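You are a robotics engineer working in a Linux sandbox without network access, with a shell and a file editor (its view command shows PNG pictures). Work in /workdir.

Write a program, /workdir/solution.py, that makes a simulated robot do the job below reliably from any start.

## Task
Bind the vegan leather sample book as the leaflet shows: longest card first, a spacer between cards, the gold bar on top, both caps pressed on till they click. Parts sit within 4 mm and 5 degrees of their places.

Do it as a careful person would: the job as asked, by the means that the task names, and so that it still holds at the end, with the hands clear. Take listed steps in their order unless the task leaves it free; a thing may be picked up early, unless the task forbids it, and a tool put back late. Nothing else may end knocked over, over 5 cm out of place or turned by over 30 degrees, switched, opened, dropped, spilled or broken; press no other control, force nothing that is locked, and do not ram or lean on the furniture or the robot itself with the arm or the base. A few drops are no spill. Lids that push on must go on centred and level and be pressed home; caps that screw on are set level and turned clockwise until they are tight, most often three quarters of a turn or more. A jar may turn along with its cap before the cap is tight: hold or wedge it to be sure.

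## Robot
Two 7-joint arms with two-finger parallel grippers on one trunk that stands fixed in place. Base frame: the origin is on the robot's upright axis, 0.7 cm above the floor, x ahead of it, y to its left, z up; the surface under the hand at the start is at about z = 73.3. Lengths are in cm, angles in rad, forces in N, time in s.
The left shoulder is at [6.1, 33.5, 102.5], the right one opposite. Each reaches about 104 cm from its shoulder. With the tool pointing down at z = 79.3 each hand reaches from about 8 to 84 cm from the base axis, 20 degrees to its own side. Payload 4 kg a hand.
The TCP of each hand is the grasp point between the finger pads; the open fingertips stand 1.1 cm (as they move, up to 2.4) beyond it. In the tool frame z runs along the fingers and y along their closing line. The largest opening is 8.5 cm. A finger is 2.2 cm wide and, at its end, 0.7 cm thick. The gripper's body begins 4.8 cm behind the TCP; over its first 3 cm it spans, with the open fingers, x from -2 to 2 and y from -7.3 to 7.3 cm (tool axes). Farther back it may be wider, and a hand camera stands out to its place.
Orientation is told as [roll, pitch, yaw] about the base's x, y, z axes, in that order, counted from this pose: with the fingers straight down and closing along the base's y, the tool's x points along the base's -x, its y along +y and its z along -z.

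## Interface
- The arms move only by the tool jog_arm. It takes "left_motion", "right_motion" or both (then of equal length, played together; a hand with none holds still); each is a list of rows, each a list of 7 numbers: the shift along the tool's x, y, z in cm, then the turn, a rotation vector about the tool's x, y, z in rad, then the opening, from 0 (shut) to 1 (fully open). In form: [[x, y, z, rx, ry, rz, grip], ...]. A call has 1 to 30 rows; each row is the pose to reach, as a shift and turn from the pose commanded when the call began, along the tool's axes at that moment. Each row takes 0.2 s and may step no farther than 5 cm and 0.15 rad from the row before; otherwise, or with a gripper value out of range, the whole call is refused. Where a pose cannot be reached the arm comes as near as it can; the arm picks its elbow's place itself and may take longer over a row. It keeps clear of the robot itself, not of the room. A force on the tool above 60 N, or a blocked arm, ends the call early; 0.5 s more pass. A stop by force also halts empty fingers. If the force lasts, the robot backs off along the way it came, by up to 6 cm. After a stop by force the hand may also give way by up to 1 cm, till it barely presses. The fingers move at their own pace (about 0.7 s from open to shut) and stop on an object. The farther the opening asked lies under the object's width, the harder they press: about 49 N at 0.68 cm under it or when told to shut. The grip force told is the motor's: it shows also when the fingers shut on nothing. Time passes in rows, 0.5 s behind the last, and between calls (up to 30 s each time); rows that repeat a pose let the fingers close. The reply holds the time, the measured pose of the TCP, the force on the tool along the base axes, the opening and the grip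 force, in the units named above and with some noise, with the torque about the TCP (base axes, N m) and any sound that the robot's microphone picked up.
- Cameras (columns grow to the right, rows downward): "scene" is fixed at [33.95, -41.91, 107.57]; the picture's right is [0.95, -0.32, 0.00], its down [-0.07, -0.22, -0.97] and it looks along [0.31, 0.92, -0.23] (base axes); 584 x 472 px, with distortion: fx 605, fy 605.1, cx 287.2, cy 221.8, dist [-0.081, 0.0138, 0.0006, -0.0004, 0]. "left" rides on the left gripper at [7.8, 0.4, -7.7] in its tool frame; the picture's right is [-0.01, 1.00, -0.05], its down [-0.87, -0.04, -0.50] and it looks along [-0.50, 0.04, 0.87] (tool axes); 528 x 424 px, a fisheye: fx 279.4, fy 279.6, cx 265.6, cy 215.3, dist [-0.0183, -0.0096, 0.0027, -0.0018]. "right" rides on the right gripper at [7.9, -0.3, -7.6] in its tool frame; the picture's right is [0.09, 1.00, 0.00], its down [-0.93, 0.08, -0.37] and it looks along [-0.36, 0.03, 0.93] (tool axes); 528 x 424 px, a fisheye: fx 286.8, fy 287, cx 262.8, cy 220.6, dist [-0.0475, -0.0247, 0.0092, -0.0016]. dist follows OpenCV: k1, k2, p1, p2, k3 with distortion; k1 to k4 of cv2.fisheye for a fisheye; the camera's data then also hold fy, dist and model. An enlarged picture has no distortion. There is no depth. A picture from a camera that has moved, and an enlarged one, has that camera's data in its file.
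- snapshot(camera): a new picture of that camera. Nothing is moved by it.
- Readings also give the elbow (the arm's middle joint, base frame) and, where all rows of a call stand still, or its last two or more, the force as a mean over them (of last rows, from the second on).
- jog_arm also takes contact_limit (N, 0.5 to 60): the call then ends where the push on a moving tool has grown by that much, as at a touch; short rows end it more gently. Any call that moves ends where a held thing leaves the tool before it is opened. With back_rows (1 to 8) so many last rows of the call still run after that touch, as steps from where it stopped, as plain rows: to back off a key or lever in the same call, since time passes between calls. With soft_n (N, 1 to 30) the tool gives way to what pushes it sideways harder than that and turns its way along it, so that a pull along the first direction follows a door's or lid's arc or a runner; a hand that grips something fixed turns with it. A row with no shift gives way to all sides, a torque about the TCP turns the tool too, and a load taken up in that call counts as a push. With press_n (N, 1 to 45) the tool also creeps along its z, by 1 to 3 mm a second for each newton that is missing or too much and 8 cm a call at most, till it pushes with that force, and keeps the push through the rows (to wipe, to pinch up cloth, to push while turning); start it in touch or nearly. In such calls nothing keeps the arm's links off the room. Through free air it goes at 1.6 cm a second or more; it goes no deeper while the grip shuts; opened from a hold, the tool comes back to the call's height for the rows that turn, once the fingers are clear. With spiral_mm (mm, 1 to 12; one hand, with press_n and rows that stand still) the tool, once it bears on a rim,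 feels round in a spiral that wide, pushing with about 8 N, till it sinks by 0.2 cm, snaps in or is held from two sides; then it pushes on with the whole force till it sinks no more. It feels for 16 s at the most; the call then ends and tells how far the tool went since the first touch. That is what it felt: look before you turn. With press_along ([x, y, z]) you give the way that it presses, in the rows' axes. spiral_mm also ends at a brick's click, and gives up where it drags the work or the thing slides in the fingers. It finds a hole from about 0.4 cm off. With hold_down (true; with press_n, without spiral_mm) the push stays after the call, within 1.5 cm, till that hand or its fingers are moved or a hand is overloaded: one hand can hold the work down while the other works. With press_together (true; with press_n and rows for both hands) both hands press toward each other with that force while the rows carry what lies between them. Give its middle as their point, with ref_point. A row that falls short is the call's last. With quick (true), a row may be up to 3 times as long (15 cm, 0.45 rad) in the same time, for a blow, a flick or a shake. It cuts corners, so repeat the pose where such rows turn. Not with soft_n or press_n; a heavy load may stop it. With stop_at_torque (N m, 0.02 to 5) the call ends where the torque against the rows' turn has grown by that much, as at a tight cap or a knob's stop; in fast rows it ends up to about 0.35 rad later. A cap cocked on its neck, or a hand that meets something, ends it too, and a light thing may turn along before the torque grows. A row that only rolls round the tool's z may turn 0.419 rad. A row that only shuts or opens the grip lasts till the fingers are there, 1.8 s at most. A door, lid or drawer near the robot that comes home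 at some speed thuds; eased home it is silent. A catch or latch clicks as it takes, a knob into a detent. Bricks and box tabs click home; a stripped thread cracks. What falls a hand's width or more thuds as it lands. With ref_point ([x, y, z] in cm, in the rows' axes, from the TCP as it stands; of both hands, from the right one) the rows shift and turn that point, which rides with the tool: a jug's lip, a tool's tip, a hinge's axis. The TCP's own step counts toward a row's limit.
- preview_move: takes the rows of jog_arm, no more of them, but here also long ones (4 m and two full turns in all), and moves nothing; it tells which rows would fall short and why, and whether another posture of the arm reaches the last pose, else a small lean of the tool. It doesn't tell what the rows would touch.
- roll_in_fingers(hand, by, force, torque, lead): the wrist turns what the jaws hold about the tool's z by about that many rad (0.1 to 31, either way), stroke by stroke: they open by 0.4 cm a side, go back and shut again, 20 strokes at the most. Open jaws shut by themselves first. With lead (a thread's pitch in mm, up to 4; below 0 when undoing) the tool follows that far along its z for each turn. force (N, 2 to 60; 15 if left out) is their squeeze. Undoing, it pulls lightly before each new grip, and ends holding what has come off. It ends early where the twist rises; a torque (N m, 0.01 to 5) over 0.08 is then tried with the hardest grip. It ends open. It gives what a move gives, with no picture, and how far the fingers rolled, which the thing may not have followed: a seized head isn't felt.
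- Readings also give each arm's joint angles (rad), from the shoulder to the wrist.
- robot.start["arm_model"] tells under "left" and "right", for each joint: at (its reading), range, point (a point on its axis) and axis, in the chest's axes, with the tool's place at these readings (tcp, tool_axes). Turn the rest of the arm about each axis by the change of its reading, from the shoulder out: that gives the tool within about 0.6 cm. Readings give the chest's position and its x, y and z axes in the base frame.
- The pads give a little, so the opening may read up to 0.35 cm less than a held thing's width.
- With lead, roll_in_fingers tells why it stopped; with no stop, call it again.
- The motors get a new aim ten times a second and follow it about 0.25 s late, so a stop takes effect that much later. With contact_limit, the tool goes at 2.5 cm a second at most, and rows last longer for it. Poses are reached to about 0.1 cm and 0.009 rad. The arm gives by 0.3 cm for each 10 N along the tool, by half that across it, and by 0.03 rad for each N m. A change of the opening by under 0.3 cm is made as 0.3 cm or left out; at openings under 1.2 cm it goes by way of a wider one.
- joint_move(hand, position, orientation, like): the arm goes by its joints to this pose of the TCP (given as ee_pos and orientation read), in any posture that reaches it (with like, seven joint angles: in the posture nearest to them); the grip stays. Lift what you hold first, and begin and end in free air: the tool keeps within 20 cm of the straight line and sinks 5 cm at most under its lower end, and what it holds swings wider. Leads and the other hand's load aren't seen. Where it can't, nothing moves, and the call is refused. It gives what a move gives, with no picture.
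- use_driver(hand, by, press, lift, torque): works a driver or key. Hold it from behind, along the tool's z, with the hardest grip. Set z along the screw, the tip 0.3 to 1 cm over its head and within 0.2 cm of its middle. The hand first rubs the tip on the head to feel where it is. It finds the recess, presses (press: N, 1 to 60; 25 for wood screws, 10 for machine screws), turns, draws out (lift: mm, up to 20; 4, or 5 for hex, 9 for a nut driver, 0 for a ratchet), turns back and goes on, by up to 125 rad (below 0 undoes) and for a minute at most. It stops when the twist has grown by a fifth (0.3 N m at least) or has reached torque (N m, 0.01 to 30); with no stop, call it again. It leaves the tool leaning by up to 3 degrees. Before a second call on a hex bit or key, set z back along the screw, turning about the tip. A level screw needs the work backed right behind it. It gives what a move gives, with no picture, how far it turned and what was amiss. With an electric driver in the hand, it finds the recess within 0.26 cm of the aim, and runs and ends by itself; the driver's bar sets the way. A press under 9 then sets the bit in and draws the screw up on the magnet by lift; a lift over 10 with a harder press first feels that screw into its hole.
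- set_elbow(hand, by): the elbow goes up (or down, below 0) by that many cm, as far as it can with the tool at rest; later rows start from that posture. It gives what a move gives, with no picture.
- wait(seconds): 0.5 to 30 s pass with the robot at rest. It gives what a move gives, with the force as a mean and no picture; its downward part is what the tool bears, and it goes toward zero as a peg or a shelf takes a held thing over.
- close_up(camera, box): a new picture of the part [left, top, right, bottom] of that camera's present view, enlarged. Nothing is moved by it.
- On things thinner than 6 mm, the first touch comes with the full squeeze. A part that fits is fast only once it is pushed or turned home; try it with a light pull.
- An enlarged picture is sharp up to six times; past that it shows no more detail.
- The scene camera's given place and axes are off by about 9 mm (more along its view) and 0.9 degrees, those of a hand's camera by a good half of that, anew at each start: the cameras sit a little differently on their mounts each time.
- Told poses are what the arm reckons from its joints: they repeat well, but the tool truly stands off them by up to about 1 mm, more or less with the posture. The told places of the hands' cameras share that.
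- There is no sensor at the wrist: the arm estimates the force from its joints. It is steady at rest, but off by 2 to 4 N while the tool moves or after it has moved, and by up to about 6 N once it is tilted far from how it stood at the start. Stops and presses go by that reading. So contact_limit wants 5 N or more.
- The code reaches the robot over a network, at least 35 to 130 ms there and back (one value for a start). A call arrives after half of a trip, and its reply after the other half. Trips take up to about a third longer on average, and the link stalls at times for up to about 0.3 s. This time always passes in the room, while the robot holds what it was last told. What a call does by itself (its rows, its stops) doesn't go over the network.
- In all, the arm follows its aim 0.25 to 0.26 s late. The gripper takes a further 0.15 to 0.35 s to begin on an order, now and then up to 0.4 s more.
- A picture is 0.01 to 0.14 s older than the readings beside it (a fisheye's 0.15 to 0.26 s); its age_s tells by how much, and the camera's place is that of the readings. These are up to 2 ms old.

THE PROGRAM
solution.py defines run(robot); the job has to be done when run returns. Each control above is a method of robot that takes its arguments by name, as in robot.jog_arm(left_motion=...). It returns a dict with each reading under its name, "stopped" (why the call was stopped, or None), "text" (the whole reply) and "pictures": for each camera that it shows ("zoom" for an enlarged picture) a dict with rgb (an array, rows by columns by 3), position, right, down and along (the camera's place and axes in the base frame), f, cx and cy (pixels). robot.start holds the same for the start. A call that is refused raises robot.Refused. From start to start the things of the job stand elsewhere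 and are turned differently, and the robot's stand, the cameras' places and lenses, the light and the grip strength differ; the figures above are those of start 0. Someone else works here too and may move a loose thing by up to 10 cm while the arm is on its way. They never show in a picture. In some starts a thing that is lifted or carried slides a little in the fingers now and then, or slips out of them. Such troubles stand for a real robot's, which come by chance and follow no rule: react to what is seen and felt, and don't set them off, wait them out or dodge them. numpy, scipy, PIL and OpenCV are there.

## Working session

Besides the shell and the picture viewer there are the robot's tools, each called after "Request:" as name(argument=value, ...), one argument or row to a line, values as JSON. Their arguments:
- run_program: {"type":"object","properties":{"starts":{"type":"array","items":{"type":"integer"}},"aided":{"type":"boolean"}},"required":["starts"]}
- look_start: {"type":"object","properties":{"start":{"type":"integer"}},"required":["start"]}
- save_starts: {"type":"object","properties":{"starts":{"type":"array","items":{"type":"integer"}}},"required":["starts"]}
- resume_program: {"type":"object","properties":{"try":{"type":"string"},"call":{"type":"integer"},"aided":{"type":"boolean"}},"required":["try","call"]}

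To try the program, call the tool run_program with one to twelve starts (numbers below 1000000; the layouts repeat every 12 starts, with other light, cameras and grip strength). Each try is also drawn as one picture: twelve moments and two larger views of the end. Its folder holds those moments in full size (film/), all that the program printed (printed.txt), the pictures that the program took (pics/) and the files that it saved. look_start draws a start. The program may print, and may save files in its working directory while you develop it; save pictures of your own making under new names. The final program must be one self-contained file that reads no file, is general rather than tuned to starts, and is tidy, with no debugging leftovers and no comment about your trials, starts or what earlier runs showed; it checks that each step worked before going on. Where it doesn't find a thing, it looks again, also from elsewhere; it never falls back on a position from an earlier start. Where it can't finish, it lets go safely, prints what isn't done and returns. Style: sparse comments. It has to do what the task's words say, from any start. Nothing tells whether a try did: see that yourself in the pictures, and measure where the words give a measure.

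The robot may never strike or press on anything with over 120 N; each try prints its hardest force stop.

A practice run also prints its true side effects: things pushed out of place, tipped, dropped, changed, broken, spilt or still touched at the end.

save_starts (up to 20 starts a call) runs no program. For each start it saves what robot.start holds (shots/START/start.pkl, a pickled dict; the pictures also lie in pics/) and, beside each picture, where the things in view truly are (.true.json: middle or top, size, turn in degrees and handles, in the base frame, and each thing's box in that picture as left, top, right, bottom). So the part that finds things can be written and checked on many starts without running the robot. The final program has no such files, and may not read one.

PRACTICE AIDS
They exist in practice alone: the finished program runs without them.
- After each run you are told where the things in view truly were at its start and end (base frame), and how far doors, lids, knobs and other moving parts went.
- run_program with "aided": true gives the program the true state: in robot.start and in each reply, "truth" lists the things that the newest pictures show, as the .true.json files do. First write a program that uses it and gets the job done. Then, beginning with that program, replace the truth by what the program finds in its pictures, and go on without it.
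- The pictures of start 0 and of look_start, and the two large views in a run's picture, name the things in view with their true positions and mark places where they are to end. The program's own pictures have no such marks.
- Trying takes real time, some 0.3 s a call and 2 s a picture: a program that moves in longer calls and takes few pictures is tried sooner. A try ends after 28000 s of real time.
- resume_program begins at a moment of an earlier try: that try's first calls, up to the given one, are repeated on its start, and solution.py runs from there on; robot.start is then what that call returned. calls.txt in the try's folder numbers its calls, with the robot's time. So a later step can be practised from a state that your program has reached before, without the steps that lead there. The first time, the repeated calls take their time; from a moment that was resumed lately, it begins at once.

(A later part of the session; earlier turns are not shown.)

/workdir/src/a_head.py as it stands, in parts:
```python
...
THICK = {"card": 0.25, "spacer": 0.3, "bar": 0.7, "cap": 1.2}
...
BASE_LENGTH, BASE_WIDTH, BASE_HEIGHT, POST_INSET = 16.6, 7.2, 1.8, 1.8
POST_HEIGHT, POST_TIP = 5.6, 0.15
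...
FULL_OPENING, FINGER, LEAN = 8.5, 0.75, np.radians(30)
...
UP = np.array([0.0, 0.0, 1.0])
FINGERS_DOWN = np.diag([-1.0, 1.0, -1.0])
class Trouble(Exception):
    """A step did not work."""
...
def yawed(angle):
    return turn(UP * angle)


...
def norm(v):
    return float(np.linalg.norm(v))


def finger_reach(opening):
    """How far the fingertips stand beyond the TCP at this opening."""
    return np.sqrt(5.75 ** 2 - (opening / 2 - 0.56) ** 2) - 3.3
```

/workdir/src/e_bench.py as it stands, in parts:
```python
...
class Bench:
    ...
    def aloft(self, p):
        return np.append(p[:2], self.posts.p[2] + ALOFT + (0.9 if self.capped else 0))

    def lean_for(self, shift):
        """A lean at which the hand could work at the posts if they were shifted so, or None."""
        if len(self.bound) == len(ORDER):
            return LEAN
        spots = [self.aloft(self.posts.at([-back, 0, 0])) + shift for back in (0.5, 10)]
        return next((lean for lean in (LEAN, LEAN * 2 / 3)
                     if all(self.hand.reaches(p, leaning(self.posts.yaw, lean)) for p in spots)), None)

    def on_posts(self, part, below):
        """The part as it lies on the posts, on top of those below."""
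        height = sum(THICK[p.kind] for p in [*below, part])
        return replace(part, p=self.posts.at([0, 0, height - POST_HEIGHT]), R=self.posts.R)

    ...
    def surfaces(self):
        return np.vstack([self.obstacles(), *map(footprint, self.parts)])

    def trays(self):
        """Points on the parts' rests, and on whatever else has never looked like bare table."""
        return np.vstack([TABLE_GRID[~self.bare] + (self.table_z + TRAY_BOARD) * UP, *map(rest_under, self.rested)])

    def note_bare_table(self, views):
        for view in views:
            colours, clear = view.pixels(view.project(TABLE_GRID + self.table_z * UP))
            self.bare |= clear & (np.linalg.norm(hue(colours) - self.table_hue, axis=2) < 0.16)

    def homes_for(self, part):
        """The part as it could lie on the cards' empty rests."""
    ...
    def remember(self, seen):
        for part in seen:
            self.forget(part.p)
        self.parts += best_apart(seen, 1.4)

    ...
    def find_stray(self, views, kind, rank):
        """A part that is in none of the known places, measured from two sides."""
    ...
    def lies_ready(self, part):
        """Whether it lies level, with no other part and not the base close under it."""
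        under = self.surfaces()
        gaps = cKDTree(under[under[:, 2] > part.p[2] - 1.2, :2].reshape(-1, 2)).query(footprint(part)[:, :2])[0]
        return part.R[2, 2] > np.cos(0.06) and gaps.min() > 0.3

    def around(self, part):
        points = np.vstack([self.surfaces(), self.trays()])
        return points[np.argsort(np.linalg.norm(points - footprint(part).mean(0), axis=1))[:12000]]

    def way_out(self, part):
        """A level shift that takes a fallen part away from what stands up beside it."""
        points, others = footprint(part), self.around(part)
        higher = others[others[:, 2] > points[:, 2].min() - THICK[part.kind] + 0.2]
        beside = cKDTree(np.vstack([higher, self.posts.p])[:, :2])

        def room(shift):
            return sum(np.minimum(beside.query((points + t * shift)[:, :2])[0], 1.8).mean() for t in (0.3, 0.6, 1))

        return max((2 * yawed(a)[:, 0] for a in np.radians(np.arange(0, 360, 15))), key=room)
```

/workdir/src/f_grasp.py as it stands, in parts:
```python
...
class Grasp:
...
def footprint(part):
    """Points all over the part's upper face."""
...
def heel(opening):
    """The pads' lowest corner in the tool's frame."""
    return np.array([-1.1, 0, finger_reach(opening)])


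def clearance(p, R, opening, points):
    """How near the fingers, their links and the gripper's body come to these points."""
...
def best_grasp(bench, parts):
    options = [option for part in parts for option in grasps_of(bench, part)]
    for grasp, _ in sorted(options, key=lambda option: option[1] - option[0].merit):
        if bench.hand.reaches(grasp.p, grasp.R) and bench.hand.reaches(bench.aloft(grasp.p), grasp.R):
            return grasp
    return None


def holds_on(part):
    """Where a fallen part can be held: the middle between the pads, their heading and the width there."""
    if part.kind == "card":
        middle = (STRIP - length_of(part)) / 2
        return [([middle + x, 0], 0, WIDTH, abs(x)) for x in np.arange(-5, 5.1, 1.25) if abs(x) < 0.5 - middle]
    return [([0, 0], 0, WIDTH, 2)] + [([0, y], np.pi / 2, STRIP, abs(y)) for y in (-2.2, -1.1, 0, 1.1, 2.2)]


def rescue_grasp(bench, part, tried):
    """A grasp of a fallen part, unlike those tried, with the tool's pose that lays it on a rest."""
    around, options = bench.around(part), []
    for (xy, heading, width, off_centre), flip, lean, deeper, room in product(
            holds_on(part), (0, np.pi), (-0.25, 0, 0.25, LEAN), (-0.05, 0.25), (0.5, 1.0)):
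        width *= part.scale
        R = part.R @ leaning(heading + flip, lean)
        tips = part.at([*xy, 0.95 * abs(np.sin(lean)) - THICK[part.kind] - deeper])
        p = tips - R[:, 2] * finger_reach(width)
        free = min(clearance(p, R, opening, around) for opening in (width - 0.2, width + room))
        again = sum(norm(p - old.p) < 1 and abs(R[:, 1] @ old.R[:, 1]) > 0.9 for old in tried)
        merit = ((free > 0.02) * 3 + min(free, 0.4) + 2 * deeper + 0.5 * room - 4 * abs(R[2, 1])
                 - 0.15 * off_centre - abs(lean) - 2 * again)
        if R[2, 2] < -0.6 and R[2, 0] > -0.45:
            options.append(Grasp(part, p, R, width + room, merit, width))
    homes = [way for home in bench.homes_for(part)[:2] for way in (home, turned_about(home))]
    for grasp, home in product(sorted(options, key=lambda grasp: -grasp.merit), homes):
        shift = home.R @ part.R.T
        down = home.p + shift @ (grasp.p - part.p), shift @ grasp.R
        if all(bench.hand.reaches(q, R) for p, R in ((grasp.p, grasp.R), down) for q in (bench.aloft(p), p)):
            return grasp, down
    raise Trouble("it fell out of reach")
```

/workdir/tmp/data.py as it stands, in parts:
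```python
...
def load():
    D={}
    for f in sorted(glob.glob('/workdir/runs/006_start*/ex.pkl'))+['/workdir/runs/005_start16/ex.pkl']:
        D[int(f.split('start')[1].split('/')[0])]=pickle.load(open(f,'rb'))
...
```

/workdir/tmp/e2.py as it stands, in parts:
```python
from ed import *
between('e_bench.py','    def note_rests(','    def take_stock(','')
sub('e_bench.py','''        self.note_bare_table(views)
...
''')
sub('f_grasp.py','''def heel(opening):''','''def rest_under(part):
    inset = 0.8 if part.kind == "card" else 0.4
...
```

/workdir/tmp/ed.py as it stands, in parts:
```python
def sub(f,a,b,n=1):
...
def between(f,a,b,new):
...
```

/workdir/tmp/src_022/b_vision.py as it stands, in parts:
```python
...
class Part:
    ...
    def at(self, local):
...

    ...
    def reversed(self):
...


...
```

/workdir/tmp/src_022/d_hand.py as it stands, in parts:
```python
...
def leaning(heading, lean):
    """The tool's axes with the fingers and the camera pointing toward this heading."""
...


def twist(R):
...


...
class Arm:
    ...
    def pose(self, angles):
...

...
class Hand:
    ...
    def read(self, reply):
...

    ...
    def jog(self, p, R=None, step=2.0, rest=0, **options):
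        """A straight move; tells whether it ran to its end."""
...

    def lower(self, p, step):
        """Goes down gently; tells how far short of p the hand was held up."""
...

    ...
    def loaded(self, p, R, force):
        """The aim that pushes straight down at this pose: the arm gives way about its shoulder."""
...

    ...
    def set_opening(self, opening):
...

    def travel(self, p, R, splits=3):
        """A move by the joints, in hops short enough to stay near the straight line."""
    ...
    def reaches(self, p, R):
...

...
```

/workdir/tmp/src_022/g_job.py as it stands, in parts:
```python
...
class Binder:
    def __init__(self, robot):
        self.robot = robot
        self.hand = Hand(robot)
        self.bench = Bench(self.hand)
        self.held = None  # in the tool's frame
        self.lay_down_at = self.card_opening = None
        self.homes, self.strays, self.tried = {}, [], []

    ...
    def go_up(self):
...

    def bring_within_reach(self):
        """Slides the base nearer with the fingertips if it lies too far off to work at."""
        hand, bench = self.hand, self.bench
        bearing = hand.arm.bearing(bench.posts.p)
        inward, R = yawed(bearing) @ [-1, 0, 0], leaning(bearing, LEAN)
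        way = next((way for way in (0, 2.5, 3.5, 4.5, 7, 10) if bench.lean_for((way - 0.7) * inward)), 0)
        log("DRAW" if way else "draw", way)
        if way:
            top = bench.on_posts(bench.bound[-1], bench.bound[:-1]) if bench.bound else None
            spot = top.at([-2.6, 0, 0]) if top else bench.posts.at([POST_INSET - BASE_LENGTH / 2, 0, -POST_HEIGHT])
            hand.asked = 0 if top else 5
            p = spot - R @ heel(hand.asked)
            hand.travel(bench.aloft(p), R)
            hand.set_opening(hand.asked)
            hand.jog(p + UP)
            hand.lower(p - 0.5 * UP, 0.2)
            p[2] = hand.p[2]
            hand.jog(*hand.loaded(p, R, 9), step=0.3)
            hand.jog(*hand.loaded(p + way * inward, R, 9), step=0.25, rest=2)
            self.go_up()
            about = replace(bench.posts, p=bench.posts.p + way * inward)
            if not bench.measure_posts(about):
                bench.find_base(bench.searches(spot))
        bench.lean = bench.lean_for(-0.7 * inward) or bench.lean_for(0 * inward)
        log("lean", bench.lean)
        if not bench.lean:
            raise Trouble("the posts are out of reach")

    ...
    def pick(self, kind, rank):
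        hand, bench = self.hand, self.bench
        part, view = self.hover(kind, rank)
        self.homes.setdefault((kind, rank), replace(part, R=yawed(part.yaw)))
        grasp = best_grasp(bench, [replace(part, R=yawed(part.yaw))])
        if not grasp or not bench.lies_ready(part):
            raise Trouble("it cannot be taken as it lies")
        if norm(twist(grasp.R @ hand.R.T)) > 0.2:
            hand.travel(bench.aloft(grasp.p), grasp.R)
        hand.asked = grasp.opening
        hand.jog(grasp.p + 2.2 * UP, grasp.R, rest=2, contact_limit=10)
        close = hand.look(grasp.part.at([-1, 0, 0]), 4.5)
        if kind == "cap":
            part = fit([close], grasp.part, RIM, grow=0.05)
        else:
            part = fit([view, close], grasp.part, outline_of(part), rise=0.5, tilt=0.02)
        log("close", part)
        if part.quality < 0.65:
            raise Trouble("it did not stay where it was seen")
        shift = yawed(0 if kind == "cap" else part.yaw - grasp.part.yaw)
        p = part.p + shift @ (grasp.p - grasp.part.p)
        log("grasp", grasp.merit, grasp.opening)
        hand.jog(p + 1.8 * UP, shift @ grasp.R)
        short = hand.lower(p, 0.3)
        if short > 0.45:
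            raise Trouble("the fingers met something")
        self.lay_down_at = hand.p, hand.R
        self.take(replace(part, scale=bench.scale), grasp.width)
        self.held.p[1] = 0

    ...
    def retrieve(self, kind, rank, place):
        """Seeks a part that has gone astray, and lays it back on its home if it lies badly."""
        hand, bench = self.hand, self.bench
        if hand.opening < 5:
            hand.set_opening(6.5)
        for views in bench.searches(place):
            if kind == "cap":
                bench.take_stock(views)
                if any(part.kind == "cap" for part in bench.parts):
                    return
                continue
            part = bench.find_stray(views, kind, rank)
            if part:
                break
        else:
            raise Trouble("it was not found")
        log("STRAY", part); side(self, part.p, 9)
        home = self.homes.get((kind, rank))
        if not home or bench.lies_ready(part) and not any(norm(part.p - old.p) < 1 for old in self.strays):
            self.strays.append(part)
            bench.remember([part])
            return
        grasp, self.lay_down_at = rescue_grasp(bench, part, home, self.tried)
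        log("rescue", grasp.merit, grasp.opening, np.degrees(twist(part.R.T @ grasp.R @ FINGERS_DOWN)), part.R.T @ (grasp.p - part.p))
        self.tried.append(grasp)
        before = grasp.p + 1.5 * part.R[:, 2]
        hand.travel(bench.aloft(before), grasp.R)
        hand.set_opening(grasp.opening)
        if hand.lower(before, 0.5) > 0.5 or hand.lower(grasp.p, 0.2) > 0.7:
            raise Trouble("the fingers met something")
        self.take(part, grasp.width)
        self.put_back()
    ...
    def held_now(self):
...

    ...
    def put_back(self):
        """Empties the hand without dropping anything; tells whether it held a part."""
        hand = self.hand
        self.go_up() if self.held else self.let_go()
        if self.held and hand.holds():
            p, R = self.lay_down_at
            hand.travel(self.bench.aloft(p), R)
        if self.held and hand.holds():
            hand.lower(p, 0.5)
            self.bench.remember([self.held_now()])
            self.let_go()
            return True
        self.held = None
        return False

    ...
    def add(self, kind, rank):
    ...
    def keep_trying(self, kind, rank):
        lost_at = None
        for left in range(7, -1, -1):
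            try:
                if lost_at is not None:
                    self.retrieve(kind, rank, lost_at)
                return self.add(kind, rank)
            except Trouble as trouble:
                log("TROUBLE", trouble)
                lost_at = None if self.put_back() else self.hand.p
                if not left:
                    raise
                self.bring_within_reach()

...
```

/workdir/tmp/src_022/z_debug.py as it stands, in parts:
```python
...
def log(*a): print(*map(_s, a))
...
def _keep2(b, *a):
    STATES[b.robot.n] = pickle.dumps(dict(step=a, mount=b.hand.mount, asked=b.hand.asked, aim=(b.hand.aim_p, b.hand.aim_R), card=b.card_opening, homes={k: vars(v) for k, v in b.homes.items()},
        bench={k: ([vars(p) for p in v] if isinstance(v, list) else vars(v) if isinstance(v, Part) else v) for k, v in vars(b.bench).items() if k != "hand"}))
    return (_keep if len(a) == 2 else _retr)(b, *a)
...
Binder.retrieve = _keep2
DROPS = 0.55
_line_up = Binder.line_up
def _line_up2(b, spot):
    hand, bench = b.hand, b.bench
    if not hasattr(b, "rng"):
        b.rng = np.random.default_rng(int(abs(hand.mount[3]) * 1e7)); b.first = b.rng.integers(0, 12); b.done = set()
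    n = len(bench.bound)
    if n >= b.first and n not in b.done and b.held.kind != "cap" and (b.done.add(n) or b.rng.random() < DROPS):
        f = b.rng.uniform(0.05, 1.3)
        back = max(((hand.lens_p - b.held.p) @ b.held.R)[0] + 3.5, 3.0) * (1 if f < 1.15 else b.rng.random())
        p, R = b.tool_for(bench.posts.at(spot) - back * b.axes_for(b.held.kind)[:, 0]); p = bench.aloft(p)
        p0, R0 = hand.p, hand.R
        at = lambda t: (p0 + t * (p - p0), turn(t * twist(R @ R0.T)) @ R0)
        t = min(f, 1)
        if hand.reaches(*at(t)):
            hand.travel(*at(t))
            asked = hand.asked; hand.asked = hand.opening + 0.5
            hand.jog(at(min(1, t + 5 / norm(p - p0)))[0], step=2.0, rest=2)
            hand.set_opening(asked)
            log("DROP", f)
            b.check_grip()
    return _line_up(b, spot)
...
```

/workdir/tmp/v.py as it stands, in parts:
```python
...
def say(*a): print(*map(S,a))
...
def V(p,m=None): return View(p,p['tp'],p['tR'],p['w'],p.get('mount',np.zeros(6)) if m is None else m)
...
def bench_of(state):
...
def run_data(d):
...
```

View /workdir/tmp/a.png

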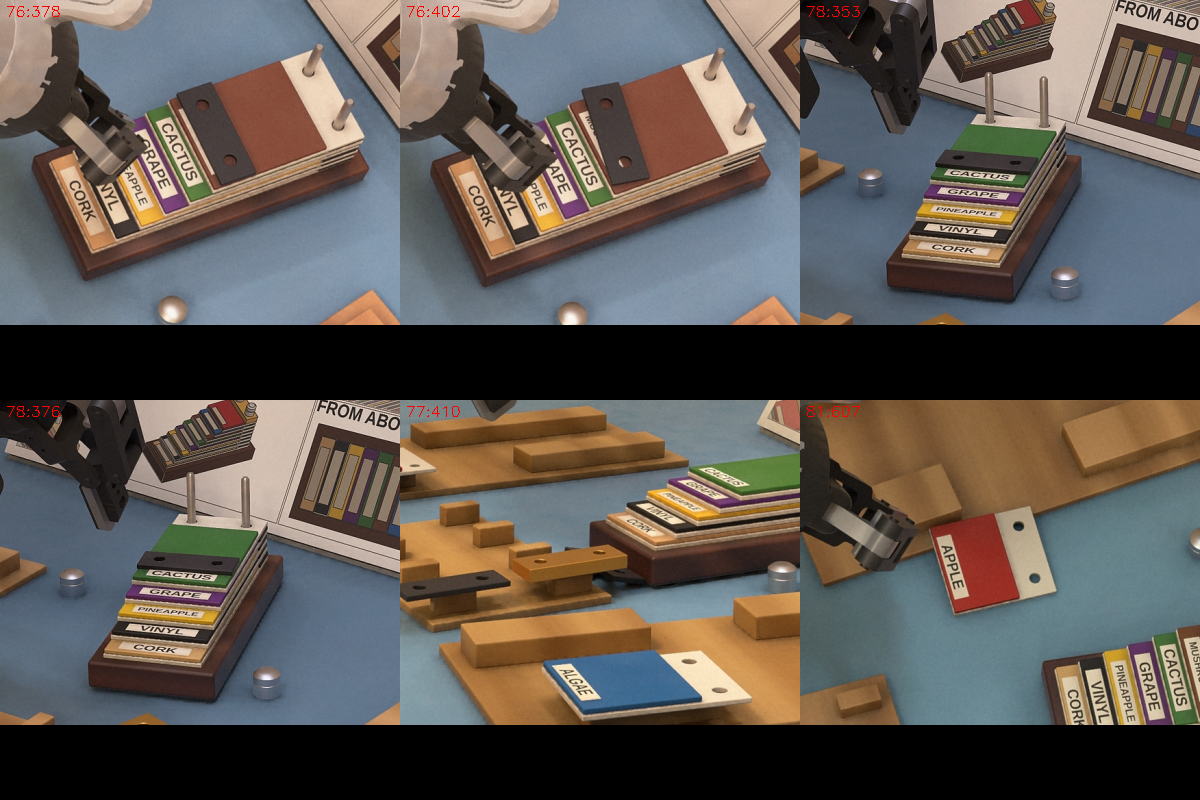

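```bash
cd /workdir/tmp && cat > e3.py <<'E'
from ed import *
between('f_grasp.py','def rescue_grasp(',None,'''def rescue_grasp(bench, part, tried):
    """A grasp of a fallen part, unlike those tried, with the tool's pose that lays it on a rest."""
    around, options = bench.around(footprint(part).mean(0)), []
    for (xy, heading, width, off_centre), flip, lean, room in product(
            holds_on(part), (0, np.pi), (-0.25, 0, 0.25, LEAN), (0.5, 1.0)):
        width *= part.scale
        R = part.R @ leaning(heading + flip, lean)
        tips = part.at([*xy, 0.95 * abs(np.sin(lean)) - THICK[part.kind] - 0.2])
        p = tips - R[:, 2] * finger_reach(width)
        deep, shallow = (min(clearance(p + lift * UP, R, opening, around) for opening in (width - 0.2, width + room))
                         for lift in (0, 0.4))
        again = sum(norm(p - old.p) < 1 and abs(R[:, 1] @ old.R[:, 1]) > 0.9 for old in tried)
        merit = (3 * (shallow > 0) + 0.6 * (deep > 0.05) + min(shallow, 0.4) + 0.5 * room
                 - 4 * abs(R[2, 1]) - 0.15 * off_centre - 2 * abs(lean) - 2 * again)
        if R[2, 2] < -0.6 and R[2, 0] > -0.45:
            options.append(Grasp(part, p, R, width + room, merit, width))
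    homes = bench.homes_for(part)[:2]
    if part.kind != "card":
        homes += [home.reversed() for home in homes]
    for grasp, home in product(sorted(options, key=lambda grasp: -grasp.merit), homes):
        shift = home.R @ part.R.T
        down = home.p + shift @ (grasp.p - part.p), shift @ grasp.R
        if bench.can_get_down_to(grasp.p, grasp.R) and bench.can_get_down_to(*down):
            return grasp, down
    raise Trouble("it fell out of reach")


def fingertips_on(bench, spot, opening):
    """The tool's pose that has the pads' heels on this spot and the rest of the hand clear."""
    around, bearing = bench.around(spot), bench.hand.arm.bearing(spot)
    axes = [leaning(bearing + a, lean) for lean in (LEAN, 0.25, 0.8) for a in (0, -0.8, 0.8, -1.6, 1.6)]
    poses = [(spot - R @ heel(opening), R) for R in axes]
    for p, R in sorted(poses, key=lambda pose: -min(clearance(pose[0] + 0.4 * UP, pose[1], opening, around), 0.3)):
        if bench.can_get_down_to(p, R):
            return p, R
    raise Trouble("it is out of reach")
''')
sub('f_grasp.py','if bench.hand.reaches(grasp.p, grasp.R) and bench.hand.reaches(bench.aloft(grasp.p), grasp.R):','if bench.can_get_down_to(grasp.p, grasp.R):')
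sub('e_bench.py','''    def lean_for(self''','''    def can_get_down_to(self, p, R):
        return self.hand.reaches(p, R) and self.hand.reaches(self.aloft(p), R)

    def lean_for(self''')
between('e_bench.py','    def around(self','        higher =','''    def around(self, spot):
        points = np.vstack([self.surfaces(), self.trays()])
        return points[np.argsort(np.linalg.norm(points - spot, axis=1))[:12000]]

    def way_out(self, part):
        """A level shift that takes a fallen part away from what stands up beside it."""
        points = footprint(part)
        others = self.around(points.mean(0))
''')
between('g_job.py','    def bring_within_reach(self):','            about = replace(','''    def slide(self, spot, way, opening, force):
        """Presses the fingertips on a thing and draws it along."""
        hand = self.hand
        p, R = fingertips_on(self.bench, spot, opening)
        hand.travel(self.bench.aloft(p), R)
        hand.set_opening(opening)
        if hand.lower(p + UP, 0.5) < 0.5 and hand.lower(p - 0.5 * UP, 0.2) < 0.9:
            p[2] = hand.p[2] + 0.15
            hand.jog(*hand.loaded(p, R, force), step=0.3)
            hand.jog(*hand.loaded(p + way, R, force), step=0.25, rest=2, contact_limit=15)
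        self.go_up()

    def bring_within_reach(self):
        """Slides the base nearer if it lies too far off to work at."""
        hand, bench = self.hand, self.bench
        inward = yawed(hand.arm.bearing(bench.posts.p)) @ [-1, 0, 0]
        way = next((way for way in (0, 2.5, 3.5, 4.5, 7, 10) if bench.lean_for((way - 0.7) * inward)), 0)
        way = forced(self, way)  # DEV
        log("DRAW" if way else "draw", way)
        if way:
            top = bench.on_posts(bench.bound[-1], bench.bound[:-1]) if bench.bound else None
            spot = top.at([-2.6, 0, 0]) if top else bench.posts.at([POST_INSET - BASE_LENGTH / 2, 0, -POST_HEIGHT])
            self.slide(spot, way * inward, 0 if top else 5, 9)
            hand.set_opening(6.5)
''')
sub('g_job.py','''        self.homes.setdefault((kind, rank), replace(part, R=yawed(part.yaw)))
''','')
sub('g_job.py','self.homes, self.strays, self.tried = {}, [], []','self.strays, self.tried, self.nudged = [], [], False')
between('g_job.py','        home = self.homes.get','        log("rescue"','''        on_rest = bench.lies_ready(part) and abs(part.p[2] - bench.tray_z) < 0.8
        if not bench.homes_for(part) or on_rest and not any(norm(part.p - old.p) < 1 for old in self.strays):
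            self.strays.append(part)
            bench.remember([part])
            return
        grasp, self.lay_down_at = rescue_grasp(bench, part, self.tried)
        self.nudged = grasp.merit < 2 and not self.nudged
        if self.nudged:
            log("NUDGE", bench.way_out(part), grasp.merit)
            self.slide(footprint(part).mean(0), bench.way_out(part), 0, 5)
            raise Trouble("there is no room for the fingers beside it")
''')
sub('g_job.py','lays it back on its home if it lies badly','lays it on a rest')
sub('g_job.py','for left in range(7, -1, -1):','for left in reversed(range(10)):')
sub('g_job.py','self.bench.remember([self.held_now()])','self.bench.remember([replace(self.held_now(), quality=2)])')
sub('z_debug.py',' homes={k: vars(v) for k, v in b.homes.items()},','')
sub('z_debug.py','DROPS = 0.55','''def forced(b, way):
    if FORCE and not hasattr(b, "was_forced") and (b.bench.bound or int(abs(b.hand.mount[3]) * 1e7) % 2):
        b.was_forced = True
        return 2.5
    return way
FORCE = True
DROPS = 0.55''')
sub('z_debug.py','and b.held.kind != "cap" and (b.done.add(n) or b.rng.random() < DROPS)','and (b.done.add(n) or b.rng.random() < DROPS * (2 if b.held.kind == "cap" else 1))')
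E
python3 e3.py; cd ..; ./build.sh; cd tmp; cat > t10.py <<'E'
from v import *
import types,re
for run,call in (('022_start75',634),('022_start77',409),('022_start81',606),('022_start78',352),('022_start76',377)):
    d='/workdir/runs/'+run
    shots,states=run_data(d); t=open(d+'/printed.txt').read()
    b,st=bench_of(states[max(k for k in states if k<call)]); b0,_=bench_of(states[min(states)])
    b.hand=Hand(types.SimpleNamespace(start=pickle.loads(pickle.load(open(d+'/start.pkl','rb')))))
    b.rested=[p for p in b0.parts if p.kind!='cap']
    b.note_bare_table([V(s,st['mount']) for s in shots[:6]])
    ks=[int(k) for c,k in re.findall(r'#(\d+) pic left (\d+)',t) if int(c)<=call][-4:]
    views=[V(shots[k]) for k in ks]
    b.views_of=lambda *a:views[2:]
    p=b.find_stray(views[:2],*st['step'][:2]); t0=time.time()
    g,down=rescue_grasp(b,p,[]); say(run,p,g.merit,g.opening,np.degrees(twist(p.R.T @ g.R @ FINGERS_DOWN)), p.R.T @ (g.p - p.p),down[0],time.time()-t0,b.way_out(p),len(b.homes_for(p)))
    fingertips_on(b,footprint(p).mean(0),0)
E
python3 t10.py
```

```text
022_start75 <card7 [52.67 63.85 74.27] yaw 18.5 tilt -0.3 0.2 s0.922 q1.00> 0.482 6.165 [ -0.   0. 180.] [-1.891 -0.     1.667] [45.534 66.935 77.435] 0.465 [ 1.732 -1.     0.   ] 8Traceback (most recent call last):
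  File "/workdir/tmp/t10.py", line 14, in <module>
    g,down=rescue_grasp(b,p,[]); say(run,p,g.merit,g.opening,np.degrees(twist(p.R.T @ g.R @ FINGERS_DOWN)), p.R.T @ (g.p - p.p),down[0],time.time()-t0,b.way_out(p),len(b.homes_for(p)))
           ~~~~~~~~~~~~^^^^^^^^
  File "/workdir/src/f_grasp.py", line 108, in rescue_grasp
    around, options = bench.around(footprint(part).mean(0)), []
                                   ~~~~~~~~~^^^^^^
  File "/workdir/src/f_grasp.py", line 30, in footprint
    if part.kind == "cap":
       ^^^^^^^^^
AttributeError: 'NoneType' object has no attribute 'kind'
```

```bash
cd /workdir/tmp; sed -i 's/; t0=time.time()$/; t0=time.time()\n    if not p: print(run,"none"); continue/' t10.py; python3 t10.py
```

```text
022_start75 <card7 [52.67 63.85 74.27] yaw 18.5 tilt -0.3 0.2 s0.922 q1.00> 0.482 6.165 [ -0.   0. 180.] [-1.891 -0.     1.667] [45.534 66.935 77.435] 0.459 [ 1.732 -1.     0.   ] 8
022_start77 none
022_start81 <card7 [62.13 64.02 74.33] yaw -7.1 tilt 5.8 1.3 s0.960 q0.99> 3.210 6.374 [ -0.   0. 180.] [-0.768 -0.     1.61 ] [58.777 68.944 77.181] 0.444 [-0. -2.  0.] 8
022_start78 <spacer [74.65 40.81 78.38] yaw 15.2 tilt 0.4 0.0 s0.963 q0.91> 3.624 2.926 [ -0.   0. -90.] [ 0.    -0.     1.954] [72.342 55.693 77.305] 0.545 [2. 0. 0.] 5
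022_start76 <spacer [81.24 36.4  80.  ] yaw 164.0 tilt -0.6 -0.0 s1.063 q0.97> 2.706 6.955 [ -22.441   -0.    -178.596] [ 0.474 -0.     1.576] [76.229 23.435 77.699] 6.595 [2. 0. 0.] 6
```

Request:
run_program(
  starts=[82,83,84,85,86,87,88,89],
)

```text
start 82: the program ran to its end; ended at 1148 s after 755 calls; force stops 0; side effects: none; picture: runs/023_start82/film.png
truly, at the start (base frame, cm): sample book base middle [68.4, 55.4, 78.4], turned -86.0 degrees; cork sample card middle [70.0, 79.1, 76.4], turned -86.0 degrees; spacer strip middle [43.8, 58.4, 76.4], turned -172.0 degrees; vinyl sample card middle [69.3, 38.4, 76.4], turned -84.0 degrees; spacer strip middle [43.8, 53.2, 76.4], turned 174.0 degrees; pineapple sample card middle [70.8, 29.7, 76.4], turned -84.0 degrees; spacer strip middle [44.4, 48.5, 76.4], turned 2.0 degrees; grape sample card middle [72.5, 70.5, 76.4], turned -86.0 degrees; spacer strip middle [44.6, 44.3, 76.4], turned 170.0 degrees; cactus sample card middle [54.5, 37.0, 76.4], turned -84.0 degrees; spacer strip middle [50.9, 58.4, 76.4], turned 178.0 degrees; mushroom sample card middle [56.4, 78.2, 76.4], turned -86.0 degrees; spacer strip middle [51.4, 54.3, 76.4], turned 2.0 degrees; algae sample card middle [56.6, 28.3, 76.4], turned -84.0 degrees; spacer strip middle [51.5, 49.3, 76.4], turned 5.0 degrees; apple sample card middle [58.2, 69.5, 76.4], turned -86.0 degrees
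truly, at the end (base frame, cm): sample book base middle [68.5, 55.5, 78.4], turned -86.0 degrees; cork sample card middle [68.4, 55.5, 76.7], turned -86.0 degrees; spacer strip middle [75.3, 56.0, 79.1], turned 94.0 degrees; vinyl sample card middle [69.0, 55.6, 77.3], turned -86.0 degrees; spacer strip middle [75.2, 56.0, 76.8], turned -86.0 degrees; pineapple sample card middle [69.7, 55.5, 77.8], turned -86.0 degrees; spacer strip middle [75.3, 56.0, 78.6], turned -86.0 degrees; grape sample card middle [70.3, 55.6, 78.4], turned -86.0 degrees; spacer strip middle [44.6, 44.3, 76.4], turned 170.0 degrees; cactus sample card middle [71.1, 55.7, 78.9], turned -86.0 degrees; spacer strip middle [50.9, 58.4, 76.4], turned 178.0 degrees; mushroom sample card middle [64.7, 73.6, 76.1], turned -98.0 degrees; spacer strip middle [75.2, 56.0, 77.4], turned -86.0 degrees; algae sample card middle [56.1, 28.2, 76.4], turned -84.0 degrees; spacer strip middle [75.2, 56.0, 78.0], turned 94.0 degrees; apple sample card middle [62.5, 72.0, 76.1], turned -100.0 degrees

start 83: the program ran to its end; ended at 2669 s after 1756 calls; force stops 0; side effects: none; picture: runs/023_start83/film.png
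truly, at the start (base frame, cm): sample book base middle [70.0, 46.5, 78.0], turned -101.0 degrees; cork sample card middle [64.7, 73.6, 76.6], turned -96.0 degrees; spacer strip middle [45.8, 53.8, 76.3], turned 11.0 degrees; vinyl sample card middle [68.6, 31.7, 76.6], turned -87.0 degrees; spacer strip middle [46.9, 49.1, 76.3], turned 14.0 degrees; pineapple sample card middle [69.6, 22.4, 76.6], turned -87.0 degrees; spacer strip middle [48.1, 43.6, 76.3], turned -157.0 degrees; grape sample card middle [65.5, 64.0, 76.6], turned -96.0 degrees; spacer strip middle [48.3, 38.3, 76.3], turned 20.0 degrees; cactus sample card middle [53.9, 31.0, 76.6], turned -87.0 degrees; spacer strip middle [53.1, 54.9, 76.3], turned -10.0 degrees; mushroom sample card middle [51.3, 75.1, 76.6], turned -96.0 degrees; spacer strip middle [53.8, 50.1, 76.3], turned 32.0 degrees; algae sample card middle [55.5, 21.7, 76.6], turned -87.0 degrees; spacer strip middle [55.6, 44.9, 76.3], turned 35.0 degrees; apple sample card middle [51.4, 65.6, 76.6], turned -96.0 degrees
truly, at the end (base frame, cm): sample book base middle [70.3, 47.1, 78.0], turned -104.0 degrees; cork sample card middle [70.2, 47.0, 76.4], turned -104.0 degrees; spacer strip middle [76.2, 45.7, 78.1], turned 74.0 degrees; vinyl sample card middle [70.8, 47.1, 76.9], turned -104.0 degrees; spacer strip middle [76.2, 45.7, 79.1], turned 75.0 degrees; pineapple sample card middle [71.4, 47.0, 77.5], turned -106.0 degrees; spacer strip middle [76.2, 45.6, 77.1], turned -104.0 degrees; grape sample card middle [72.0, 46.9, 78.0], turned -106.0 degrees; spacer strip middle [76.2, 45.7, 77.6], turned -106.0 degrees; cactus sample card middle [72.6, 46.7, 78.5], turned -106.0 degrees; spacer strip middle [76.2, 45.7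, 79.7], turned 75.0 degrees; mushroom sample card middle [73.2, 46.5, 79.0], turned -105.0 degrees; spacer strip middle [76.1, 45.6, 78.6], turned 75.0 degrees; algae sample card middle [73.7, 46.3, 79.5], turned -105.0 degrees; spacer strip middle [76.1, 45.7, 76.6], turned -104.0 degrees; apple sample card middle [74.3, 46.2, 80.0], turned -105.0 degrees

start 84: the program ran to its end; ended at 1657 s after 1127 calls; force stops 0; side effects: none; picture: runs/023_start84/film.png
truly, at the start (base frame, cm): sample book base middle [80.7, 35.2, 76.9], turned -86.0 degrees; cork sample card middle [74.2, 61.5, 75.3], turned -111.0 degrees; spacer strip middle [60.4, 45.5, 75.2], turned -23.0 degrees; vinyl sample card middle [71.4, 20.1, 75.3], turned -107.0 degrees; spacer strip middle [58.8, 41.4, 75.2], turned -16.0 degrees; pineapple sample card middle [69.3, 11.1, 75.3], turned -107.0 degrees; spacer strip middle [57.0, 37.3, 75.2], turned -11.0 degrees; grape sample card middle [72.7, 52.2, 75.3], turned -111.0 degrees; spacer strip middle [55.4, 32.4, 75.2], turned 174.0 degrees; cactus sample card middle [57.1, 24.5, 75.3], turned -107.0 degrees; spacer strip middle [67.2, 42.8, 75.2], turned -12.0 degrees; mushroom sample card middle [61.4, 66.4, 75.3], turned -111.0 degrees; spacer strip middle [65.0, 38.4, 75.2], turned 164.0 degrees; algae sample card middle [55.6, 15.3, 75.3], turned -107.0 degrees; spacer strip middle [63.4, 33.9, 75.2], turned 147.0 degrees; apple sample card middle [59.2, 57.4, 75.3], turned -111.0 degrees
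truly, at the end (base frame, cm): sample book base middle [80.9, 34.6, 76.9], turned -83.0 degrees; cork sample card middle [80.8, 34.3, 75.3], turned -81.0 degrees; spacer strip middle [87.3, 35.3, 76.0], turned -81.0 degrees; vinyl sample card middle [81.5, 34.4, 75.8], turned -81.0 degrees; spacer strip middle [87.2, 35.4, 78.7], turned -83.0 degrees; pineapple sample card middle [82.1, 34.5, 76.4], turned -81.0 degrees; spacer strip middle [87.3, 35.3, 77.1], turned -81.0 degrees; grape sample card middle [82.7, 34.6, 76.9], turned -81.0 degrees; spacer strip middle [87.3, 35.3, 75.4], turned 99.0 degrees; cactus sample card middle [83.4, 34.7, 77.4], turned -81.0 degrees; spacer strip middle [87.3, 35.3, 76.5], turned -81.0 degrees; mushroom sample card middle [84.0, 34.9, 78.0], turned -83.0 degrees; spacer strip middle [87.3, 35.3, 78.2], turned 97.0 degrees; algae sample card middle [84.6, 35.1, 78.5], turned -83.0 degrees; spacer strip middle [87.2, 35.3, 77.6], turned 99.0 degrees; apple sample card middle [78.4, 42.2, 73.5], turned -83.0 degrees

start 85: the program ran to its end; ended at 1194 s after 758 calls; force stops 0; side effects: none; picture: runs/023_start85/film.png
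truly, at the start (base frame, cm): sample book base middle [76.3, 41.0, 78.1], turned -83.0 degrees; cork sample card middle [71.2, 65.7, 76.6], turned -89.0 degrees; spacer strip middle [54.2, 48.8, 76.5], turned -16.0 degrees; vinyl sample card middle [69.9, 22.0, 76.6], turned -103.0 degrees; spacer strip middle [52.6, 43.6, 76.5], turned -20.0 degrees; pineapple sample card middle [68.4, 13.1, 76.6], turned -103.0 degrees; spacer strip middle [51.0, 39.2, 76.5], turned -34.0 degrees; grape sample card middle [73.3, 56.7, 76.6], turned -89.0 degrees; spacer strip middle [49.6, 34.9, 76.5], turned -2.0 degrees; cactus sample card middle [55.6, 25.3, 76.6], turned -103.0 degrees; spacer strip middle [61.2, 46.4, 76.5], turned 147.0 degrees; mushroom sample card middle [57.8, 65.4, 76.6], turned -89.0 degrees; spacer strip middle [59.5, 42.1, 76.5], turned -14.0 degrees; algae sample card middle [54.8, 16.3, 76.6], turned -103.0 degrees; spacer strip middle [57.6, 36.9, 76.5], turned 172.0 degrees; apple sample card middle [59.2, 56.4, 76.6], turned -89.0 degrees
truly, at the end (base frame, cm): sample book base middle [73.9, 40.7, 78.1], turned -83.0 degrees; cork sample card middle [73.8, 40.7, 76.6], turned -83.0 degrees; spacer strip middle [79.9, 41.5, 76.7], turned -83.0 degrees; vinyl sample card middle [74.4, 40.8, 77.1], turned -83.0 degrees; spacer strip middle [60.0, 47.9, 75.3], turned 104.0 degrees; pineapple sample card middle [75.0, 40.9, 77.6], turned -83.0 degrees; spacer strip middle [52.8, 39.9, 76.5], turned -34.0 degrees; grape sample card middle [75.6, 41.0, 78.1], turned -83.0 degrees; spacer strip middle [79.9, 41.5, 77.2], turned -83.0 degrees; cactus sample card middle [76.2, 41.0, 78.6], turned -83.0 degrees; spacer strip middle [79.9, 41.4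, 78.2], turned 97.0 degrees; mushroom sample card middle [57.8, 65.4, 76.6], turned -89.0 degrees; spacer strip middle [79.8, 41.5, 77.7], turned -83.0 degrees; algae sample card middle [54.8, 16.3, 76.6], turned -103.0 degrees; spacer strip middle [59.4, 37.6, 76.5], turned 172.0 degrees; apple sample card middle [59.2, 56.4, 76.6], turned -89.0 degrees

start 86: the program ran to its end; ended at 1875 s after 1180 calls; force stops 0; side effects: none; picture: runs/023_start86/film.png
truly, at the start (base frame, cm): sample book base middle [71.7, 49.5, 77.4], turned -109.0 degrees; cork sample card middle [67.7, 73.0, 75.6], turned -93.0 degrees; spacer strip middle [48.5, 55.5, 75.3], turned -153.0 degrees; vinyl sample card middle [68.8, 31.6, 75.6], turned -84.0 degrees; spacer strip middle [48.6, 49.8, 75.3], turned 164.0 degrees; pineapple sample card middle [70.4, 22.3, 75.6], turned -84.0 degrees; spacer strip middle [48.3, 45.0, 75.3], turned 175.0 degrees; grape sample card middle [69.3, 63.5, 75.6], turned -93.0 degrees; spacer strip middle [48.0, 39.3, 75.3], turned 179.0 degrees; cactus sample card middle [52.1, 29.9, 75.6], turned -84.0 degrees; spacer strip middle [56.2, 55.5, 75.3], turned 171.0 degrees; mushroom sample card middle [52.4, 73.7, 75.6], turned -93.0 degrees; spacer strip middle [56.4, 50.1, 75.3], turned 5.0 degrees; algae sample card middle [54.4, 20.7, 75.6], turned -84.0 degrees; spacer strip middle [56.3, 44.2, 75.3], turned 174.0 degrees; apple sample card middle [53.3, 64.3, 75.6], turned -93.0 degrees
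truly, at the end (base frame, cm): sample book base middle [71.8, 49.5, 77.4], turned -109.0 degrees; cork sample card middle [71.7, 49.6, 75.7], turned -109.0 degrees; spacer strip middle [78.1, 47.3, 75.8], turned 71.0 degrees; vinyl sample card middle [72.3, 49.3, 76.2], turned -109.0 degrees; spacer strip middle [78.2, 47.4, 78.1], turned 71.0 degrees; pineapple sample card middle [73.0, 49.2, 76.8], turned -109.0 degrees; spacer strip middle [78.1, 47.4, 77.5], turned -109.0 degrees; grape sample card middle [73.6, 48.9, 77.3], turned -109.0 degrees; spacer strip middle [78.1, 47.4, 78.6], turned -109.0 degrees; cactus sample card middle [74.2, 48.8, 77.9], turned -109.0 degrees; spacer strip middle [78.1, 47.4, 76.9], turned -109.0 degrees; mushroom sample card middle [74.9, 48.5, 78.4], turned -109.0 degrees; spacer strip middle [78.2, 47.3, 79.2], turned -109.0 degrees; algae sample card middle [75.5, 48.3, 79.0], turned -109.0 degrees; spacer strip middle [78.2, 47.3, 76.4], turned 71.0 degrees; apple sample card middle [76.2, 48.0, 79.6], turned -109.0 degrees

start 87: the program ran to its end; ended at 2190 s after 1490 calls; force stops 0; side effects: none; picture: runs/023_start87/film.png
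truly, at the start (base frame, cm): sample book base middle [69.3, 52.2, 77.5], turned -75.0 degrees; cork sample card middle [55.6, 79.7, 75.9], turned -70.0 degrees; spacer strip middle [47.2, 56.1, 76.0], turned -154.0 degrees; vinyl sample card middle [69.6, 37.0, 75.9], turned -78.0 degrees; spacer strip middle [48.5, 51.6, 76.0], turned -164.0 degrees; pineapple sample card middle [72.1, 28.9, 75.9], turned -78.0 degrees; spacer strip middle [48.7, 46.9, 76.0], turned 7.0 degrees; grape sample card middle [60.5, 72.5, 75.9], turned -70.0 degrees; spacer strip middle [49.0, 42.6, 76.0], turned -4.0 degrees; cactus sample card middle [53.4, 33.6, 75.9], turned -78.0 degrees; spacer strip middle [55.4, 57.0, 76.0], turned 155.0 degrees; mushroom sample card middle [41.4, 74.4, 75.9], turned -70.0 degrees; spacer strip middle [55.4, 53.0, 76.0], turned -22.0 degrees; algae sample card middle [56.5, 25.6, 75.9], turned -78.0 degrees; spacer strip middle [56.3, 48.3, 76.0], turned -16.0 degrees; apple sample card middle [45.6, 67.0, 75.9], turned -70.0 degrees
truly, at the end (base frame, cm): sample book base middle [67.5, 58.9, 77.5], turned -71.0 degrees; cork sample card middle [67.5, 58.8, 76.0], turned -71.0 degrees; spacer strip middle [47.3, 56.1, 76.0], turned -154.0 degrees; vinyl sample card middle [68.0, 59.1, 76.5], turned -71.0 degrees; spacer strip middle [48.6, 51.6, 76.0], turned -164.0 degrees; pineapple sample card middle [68.6, 59.2, 77.0], turned -71.0 degrees; spacer strip middle [73.3, 60.8, 77.7], turned -71.0 degrees; grape sample card middle [69.2, 59.4, 77.5], turned -71.0 degrees; spacer strip middle [73.3, 60.8, 77.1], turned -71.0 degrees; cactus sample card middle [65.8, 54.8, 76.6], turned -71.0 degrees; spacer strip middle [73.2, 60.8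, 76.1], turned 109.0 degrees; mushroom sample card middle [41.3, 74.4, 75.9], turned -69.0 degrees; spacer strip middle [59.0, 54.7, 74.2], turned -75.0 degrees; algae sample card middle [56.5, 25.8, 75.9], turned -80.0 degrees; spacer strip middle [73.3, 60.8, 76.6], turned -71.0 degrees; apple sample card middle [45.6, 67.0, 75.9], turned -69.0 degrees

start 88: the program ran to its end; ended at 2625 s after 1576 calls; force stops 0; side effects: sb spacer0 was dropped, not set down; picture: runs/023_start88/film.png
truly, at the start (base frame, cm): sample book base middle [81.1, 36.5, 78.3], turned -105.0 degrees; cork sample card middle [83.8, 63.4, 76.3], turned -101.0 degrees; spacer strip middle [55.0, 46.9, 76.2], turned 178.0 degrees; vinyl sample card middle [76.6, 23.3, 76.3], turned -93.0 degrees; spacer strip middle [55.5, 42.3, 76.2], turned 22.0 degrees; pineapple sample card middle [76.9, 14.8, 76.3], turned -93.0 degrees; spacer strip middle [55.5, 37.6, 76.2], turned -7.0 degrees; grape sample card middle [84.1, 54.6, 76.3], turned -101.0 degrees; spacer strip middle [56.0, 32.4, 76.2], turned 177.0 degrees; cactus sample card middle [60.9, 24.2, 76.3], turned -93.0 degrees; spacer strip middle [63.1, 47.9, 76.2], turned 166.0 degrees; mushroom sample card middle [69.6, 66.2, 76.3], turned -101.0 degrees; spacer strip middle [63.0, 42.6, 76.2], turned -179.0 degrees; algae sample card middle [61.7, 15.5, 76.3], turned -93.0 degrees; spacer strip middle [64.0, 38.0, 76.2], turned 12.0 degrees; apple sample card middle [69.2, 57.5, 76.3], turned -101.0 degrees
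truly, at the end (base frame, cm): sample book base middle [81.1, 36.5, 78.3], turned -105.0 degrees; cork sample card middle [81.0, 36.5, 76.6], turned -105.0 degrees; spacer strip middle [59.3, 46.3, 75.0], turned 177.0 degrees; vinyl sample card middle [81.7, 36.3, 77.2], turned -105.0 degrees; spacer strip middle [55.0, 45.4, 75.2], turned -8.0 degrees; pineapple sample card middle [82.4, 36.1, 77.7], turned -105.0 degrees; spacer strip middle [87.8, 34.7, 77.3], turned 75.0 degrees; grape sample card middle [83.0, 35.9, 78.3], turned -105.0 degrees; spacer strip middle [87.8, 34.6, 77.9], turned -105.0 degrees; cactus sample card middle [77.4, 33.3, 77.1], turned -106.0 degrees; spacer strip middle [62.4, 48.2, 76.2], turned 155.0 degrees; mushroom sample card middle [69.6, 66.2, 76.3], turned -101.0 degrees; spacer strip middle [87.8, 34.6, 78.5], turned 75.0 degrees; algae sample card middle [61.8, 15.5, 76.3], turned -93.0 degrees; spacer strip middle [87.7, 34.7, 76.7], turned 75.0 degrees; apple sample card middle [69.2, 57.5, 76.3], turned -101.0 degrees

start 89: the program ran to its end; ended at 1824 s after 1287 calls; force stops 0; side effects: none; picture: runs/023_start89/film.png
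truly, at the start (base frame, cm): sample book base middle [75.2, 43.5, 77.5], turned -86.0 degrees; cork sample card middle [71.1, 72.6, 75.6], turned -86.0 degrees; spacer strip middle [53.3, 52.5, 75.4], turned 177.0 degrees; vinyl sample card middle [74.3, 29.9, 75.6], turned -94.0 degrees; spacer strip middle [53.9, 47.6, 75.4], turned -17.0 degrees; pineapple sample card middle [74.4, 21.2, 75.6], turned -94.0 degrees; spacer strip middle [54.3, 43.1, 75.4], turned 179.0 degrees; grape sample card middle [73.7, 64.1, 75.6], turned -86.0 degrees; spacer strip middle [54.9, 38.4, 75.4], turned -175.0 degrees; cactus sample card middle [57.9, 31.2, 75.7], turned -94.0 degrees; spacer strip middle [61.0, 53.2, 75.4], turned -159.0 degrees; mushroom sample card middle [56.0, 71.6, 75.6], turned -86.0 degrees; spacer strip middle [61.0, 48.8, 75.4], turned 1.0 degrees; algae sample card middle [58.6, 22.4, 75.6], turned -94.0 degrees; spacer strip middle [61.8, 43.8, 75.4], turned -177.0 degrees; apple sample card middle [58.0, 63.0, 75.6], turned -86.0 degrees
truly, at the end (base frame, cm): sample book base middle [73.0, 43.3, 77.5], turned -86.0 degrees; cork sample card middle [72.9, 43.3, 75.7], turned -86.0 degrees; spacer strip middle [79.9, 43.8, 77.6], turned 95.0 degrees; vinyl sample card middle [73.6, 43.3, 76.3], turned -86.0 degrees; spacer strip middle [79.9, 43.8, 77.0], turned -85.0 degrees; pineapple sample card middle [74.3, 43.4, 76.9], turned -86.0 degrees; spacer strip middle [63.1, 42.2, 75.5], turned -135.0 degrees; grape sample card middle [75.0, 43.5, 77.4], turned -86.0 degrees; spacer strip middle [54.9, 38.4, 75.4], turned -175.0 degrees; cactus sample card middle [75.6, 43.5, 78.0], turned -85.0 degrees; spacer strip middle [79.8, 43.9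, 76.4], turned -86.0 degrees; mushroom sample card middle [56.0, 71.6, 75.6], turned -86.0 degrees; spacer strip middle [79.8, 43.9, 75.9], turned -86.0 degrees; algae sample card middle [58.6, 22.4, 75.6], turned -94.0 degrees; spacer strip middle [61.2, 42.3, 74.8], turned -171.0 degrees; apple sample card middle [58.0, 63.0, 75.6], turned -86.0 degrees
```

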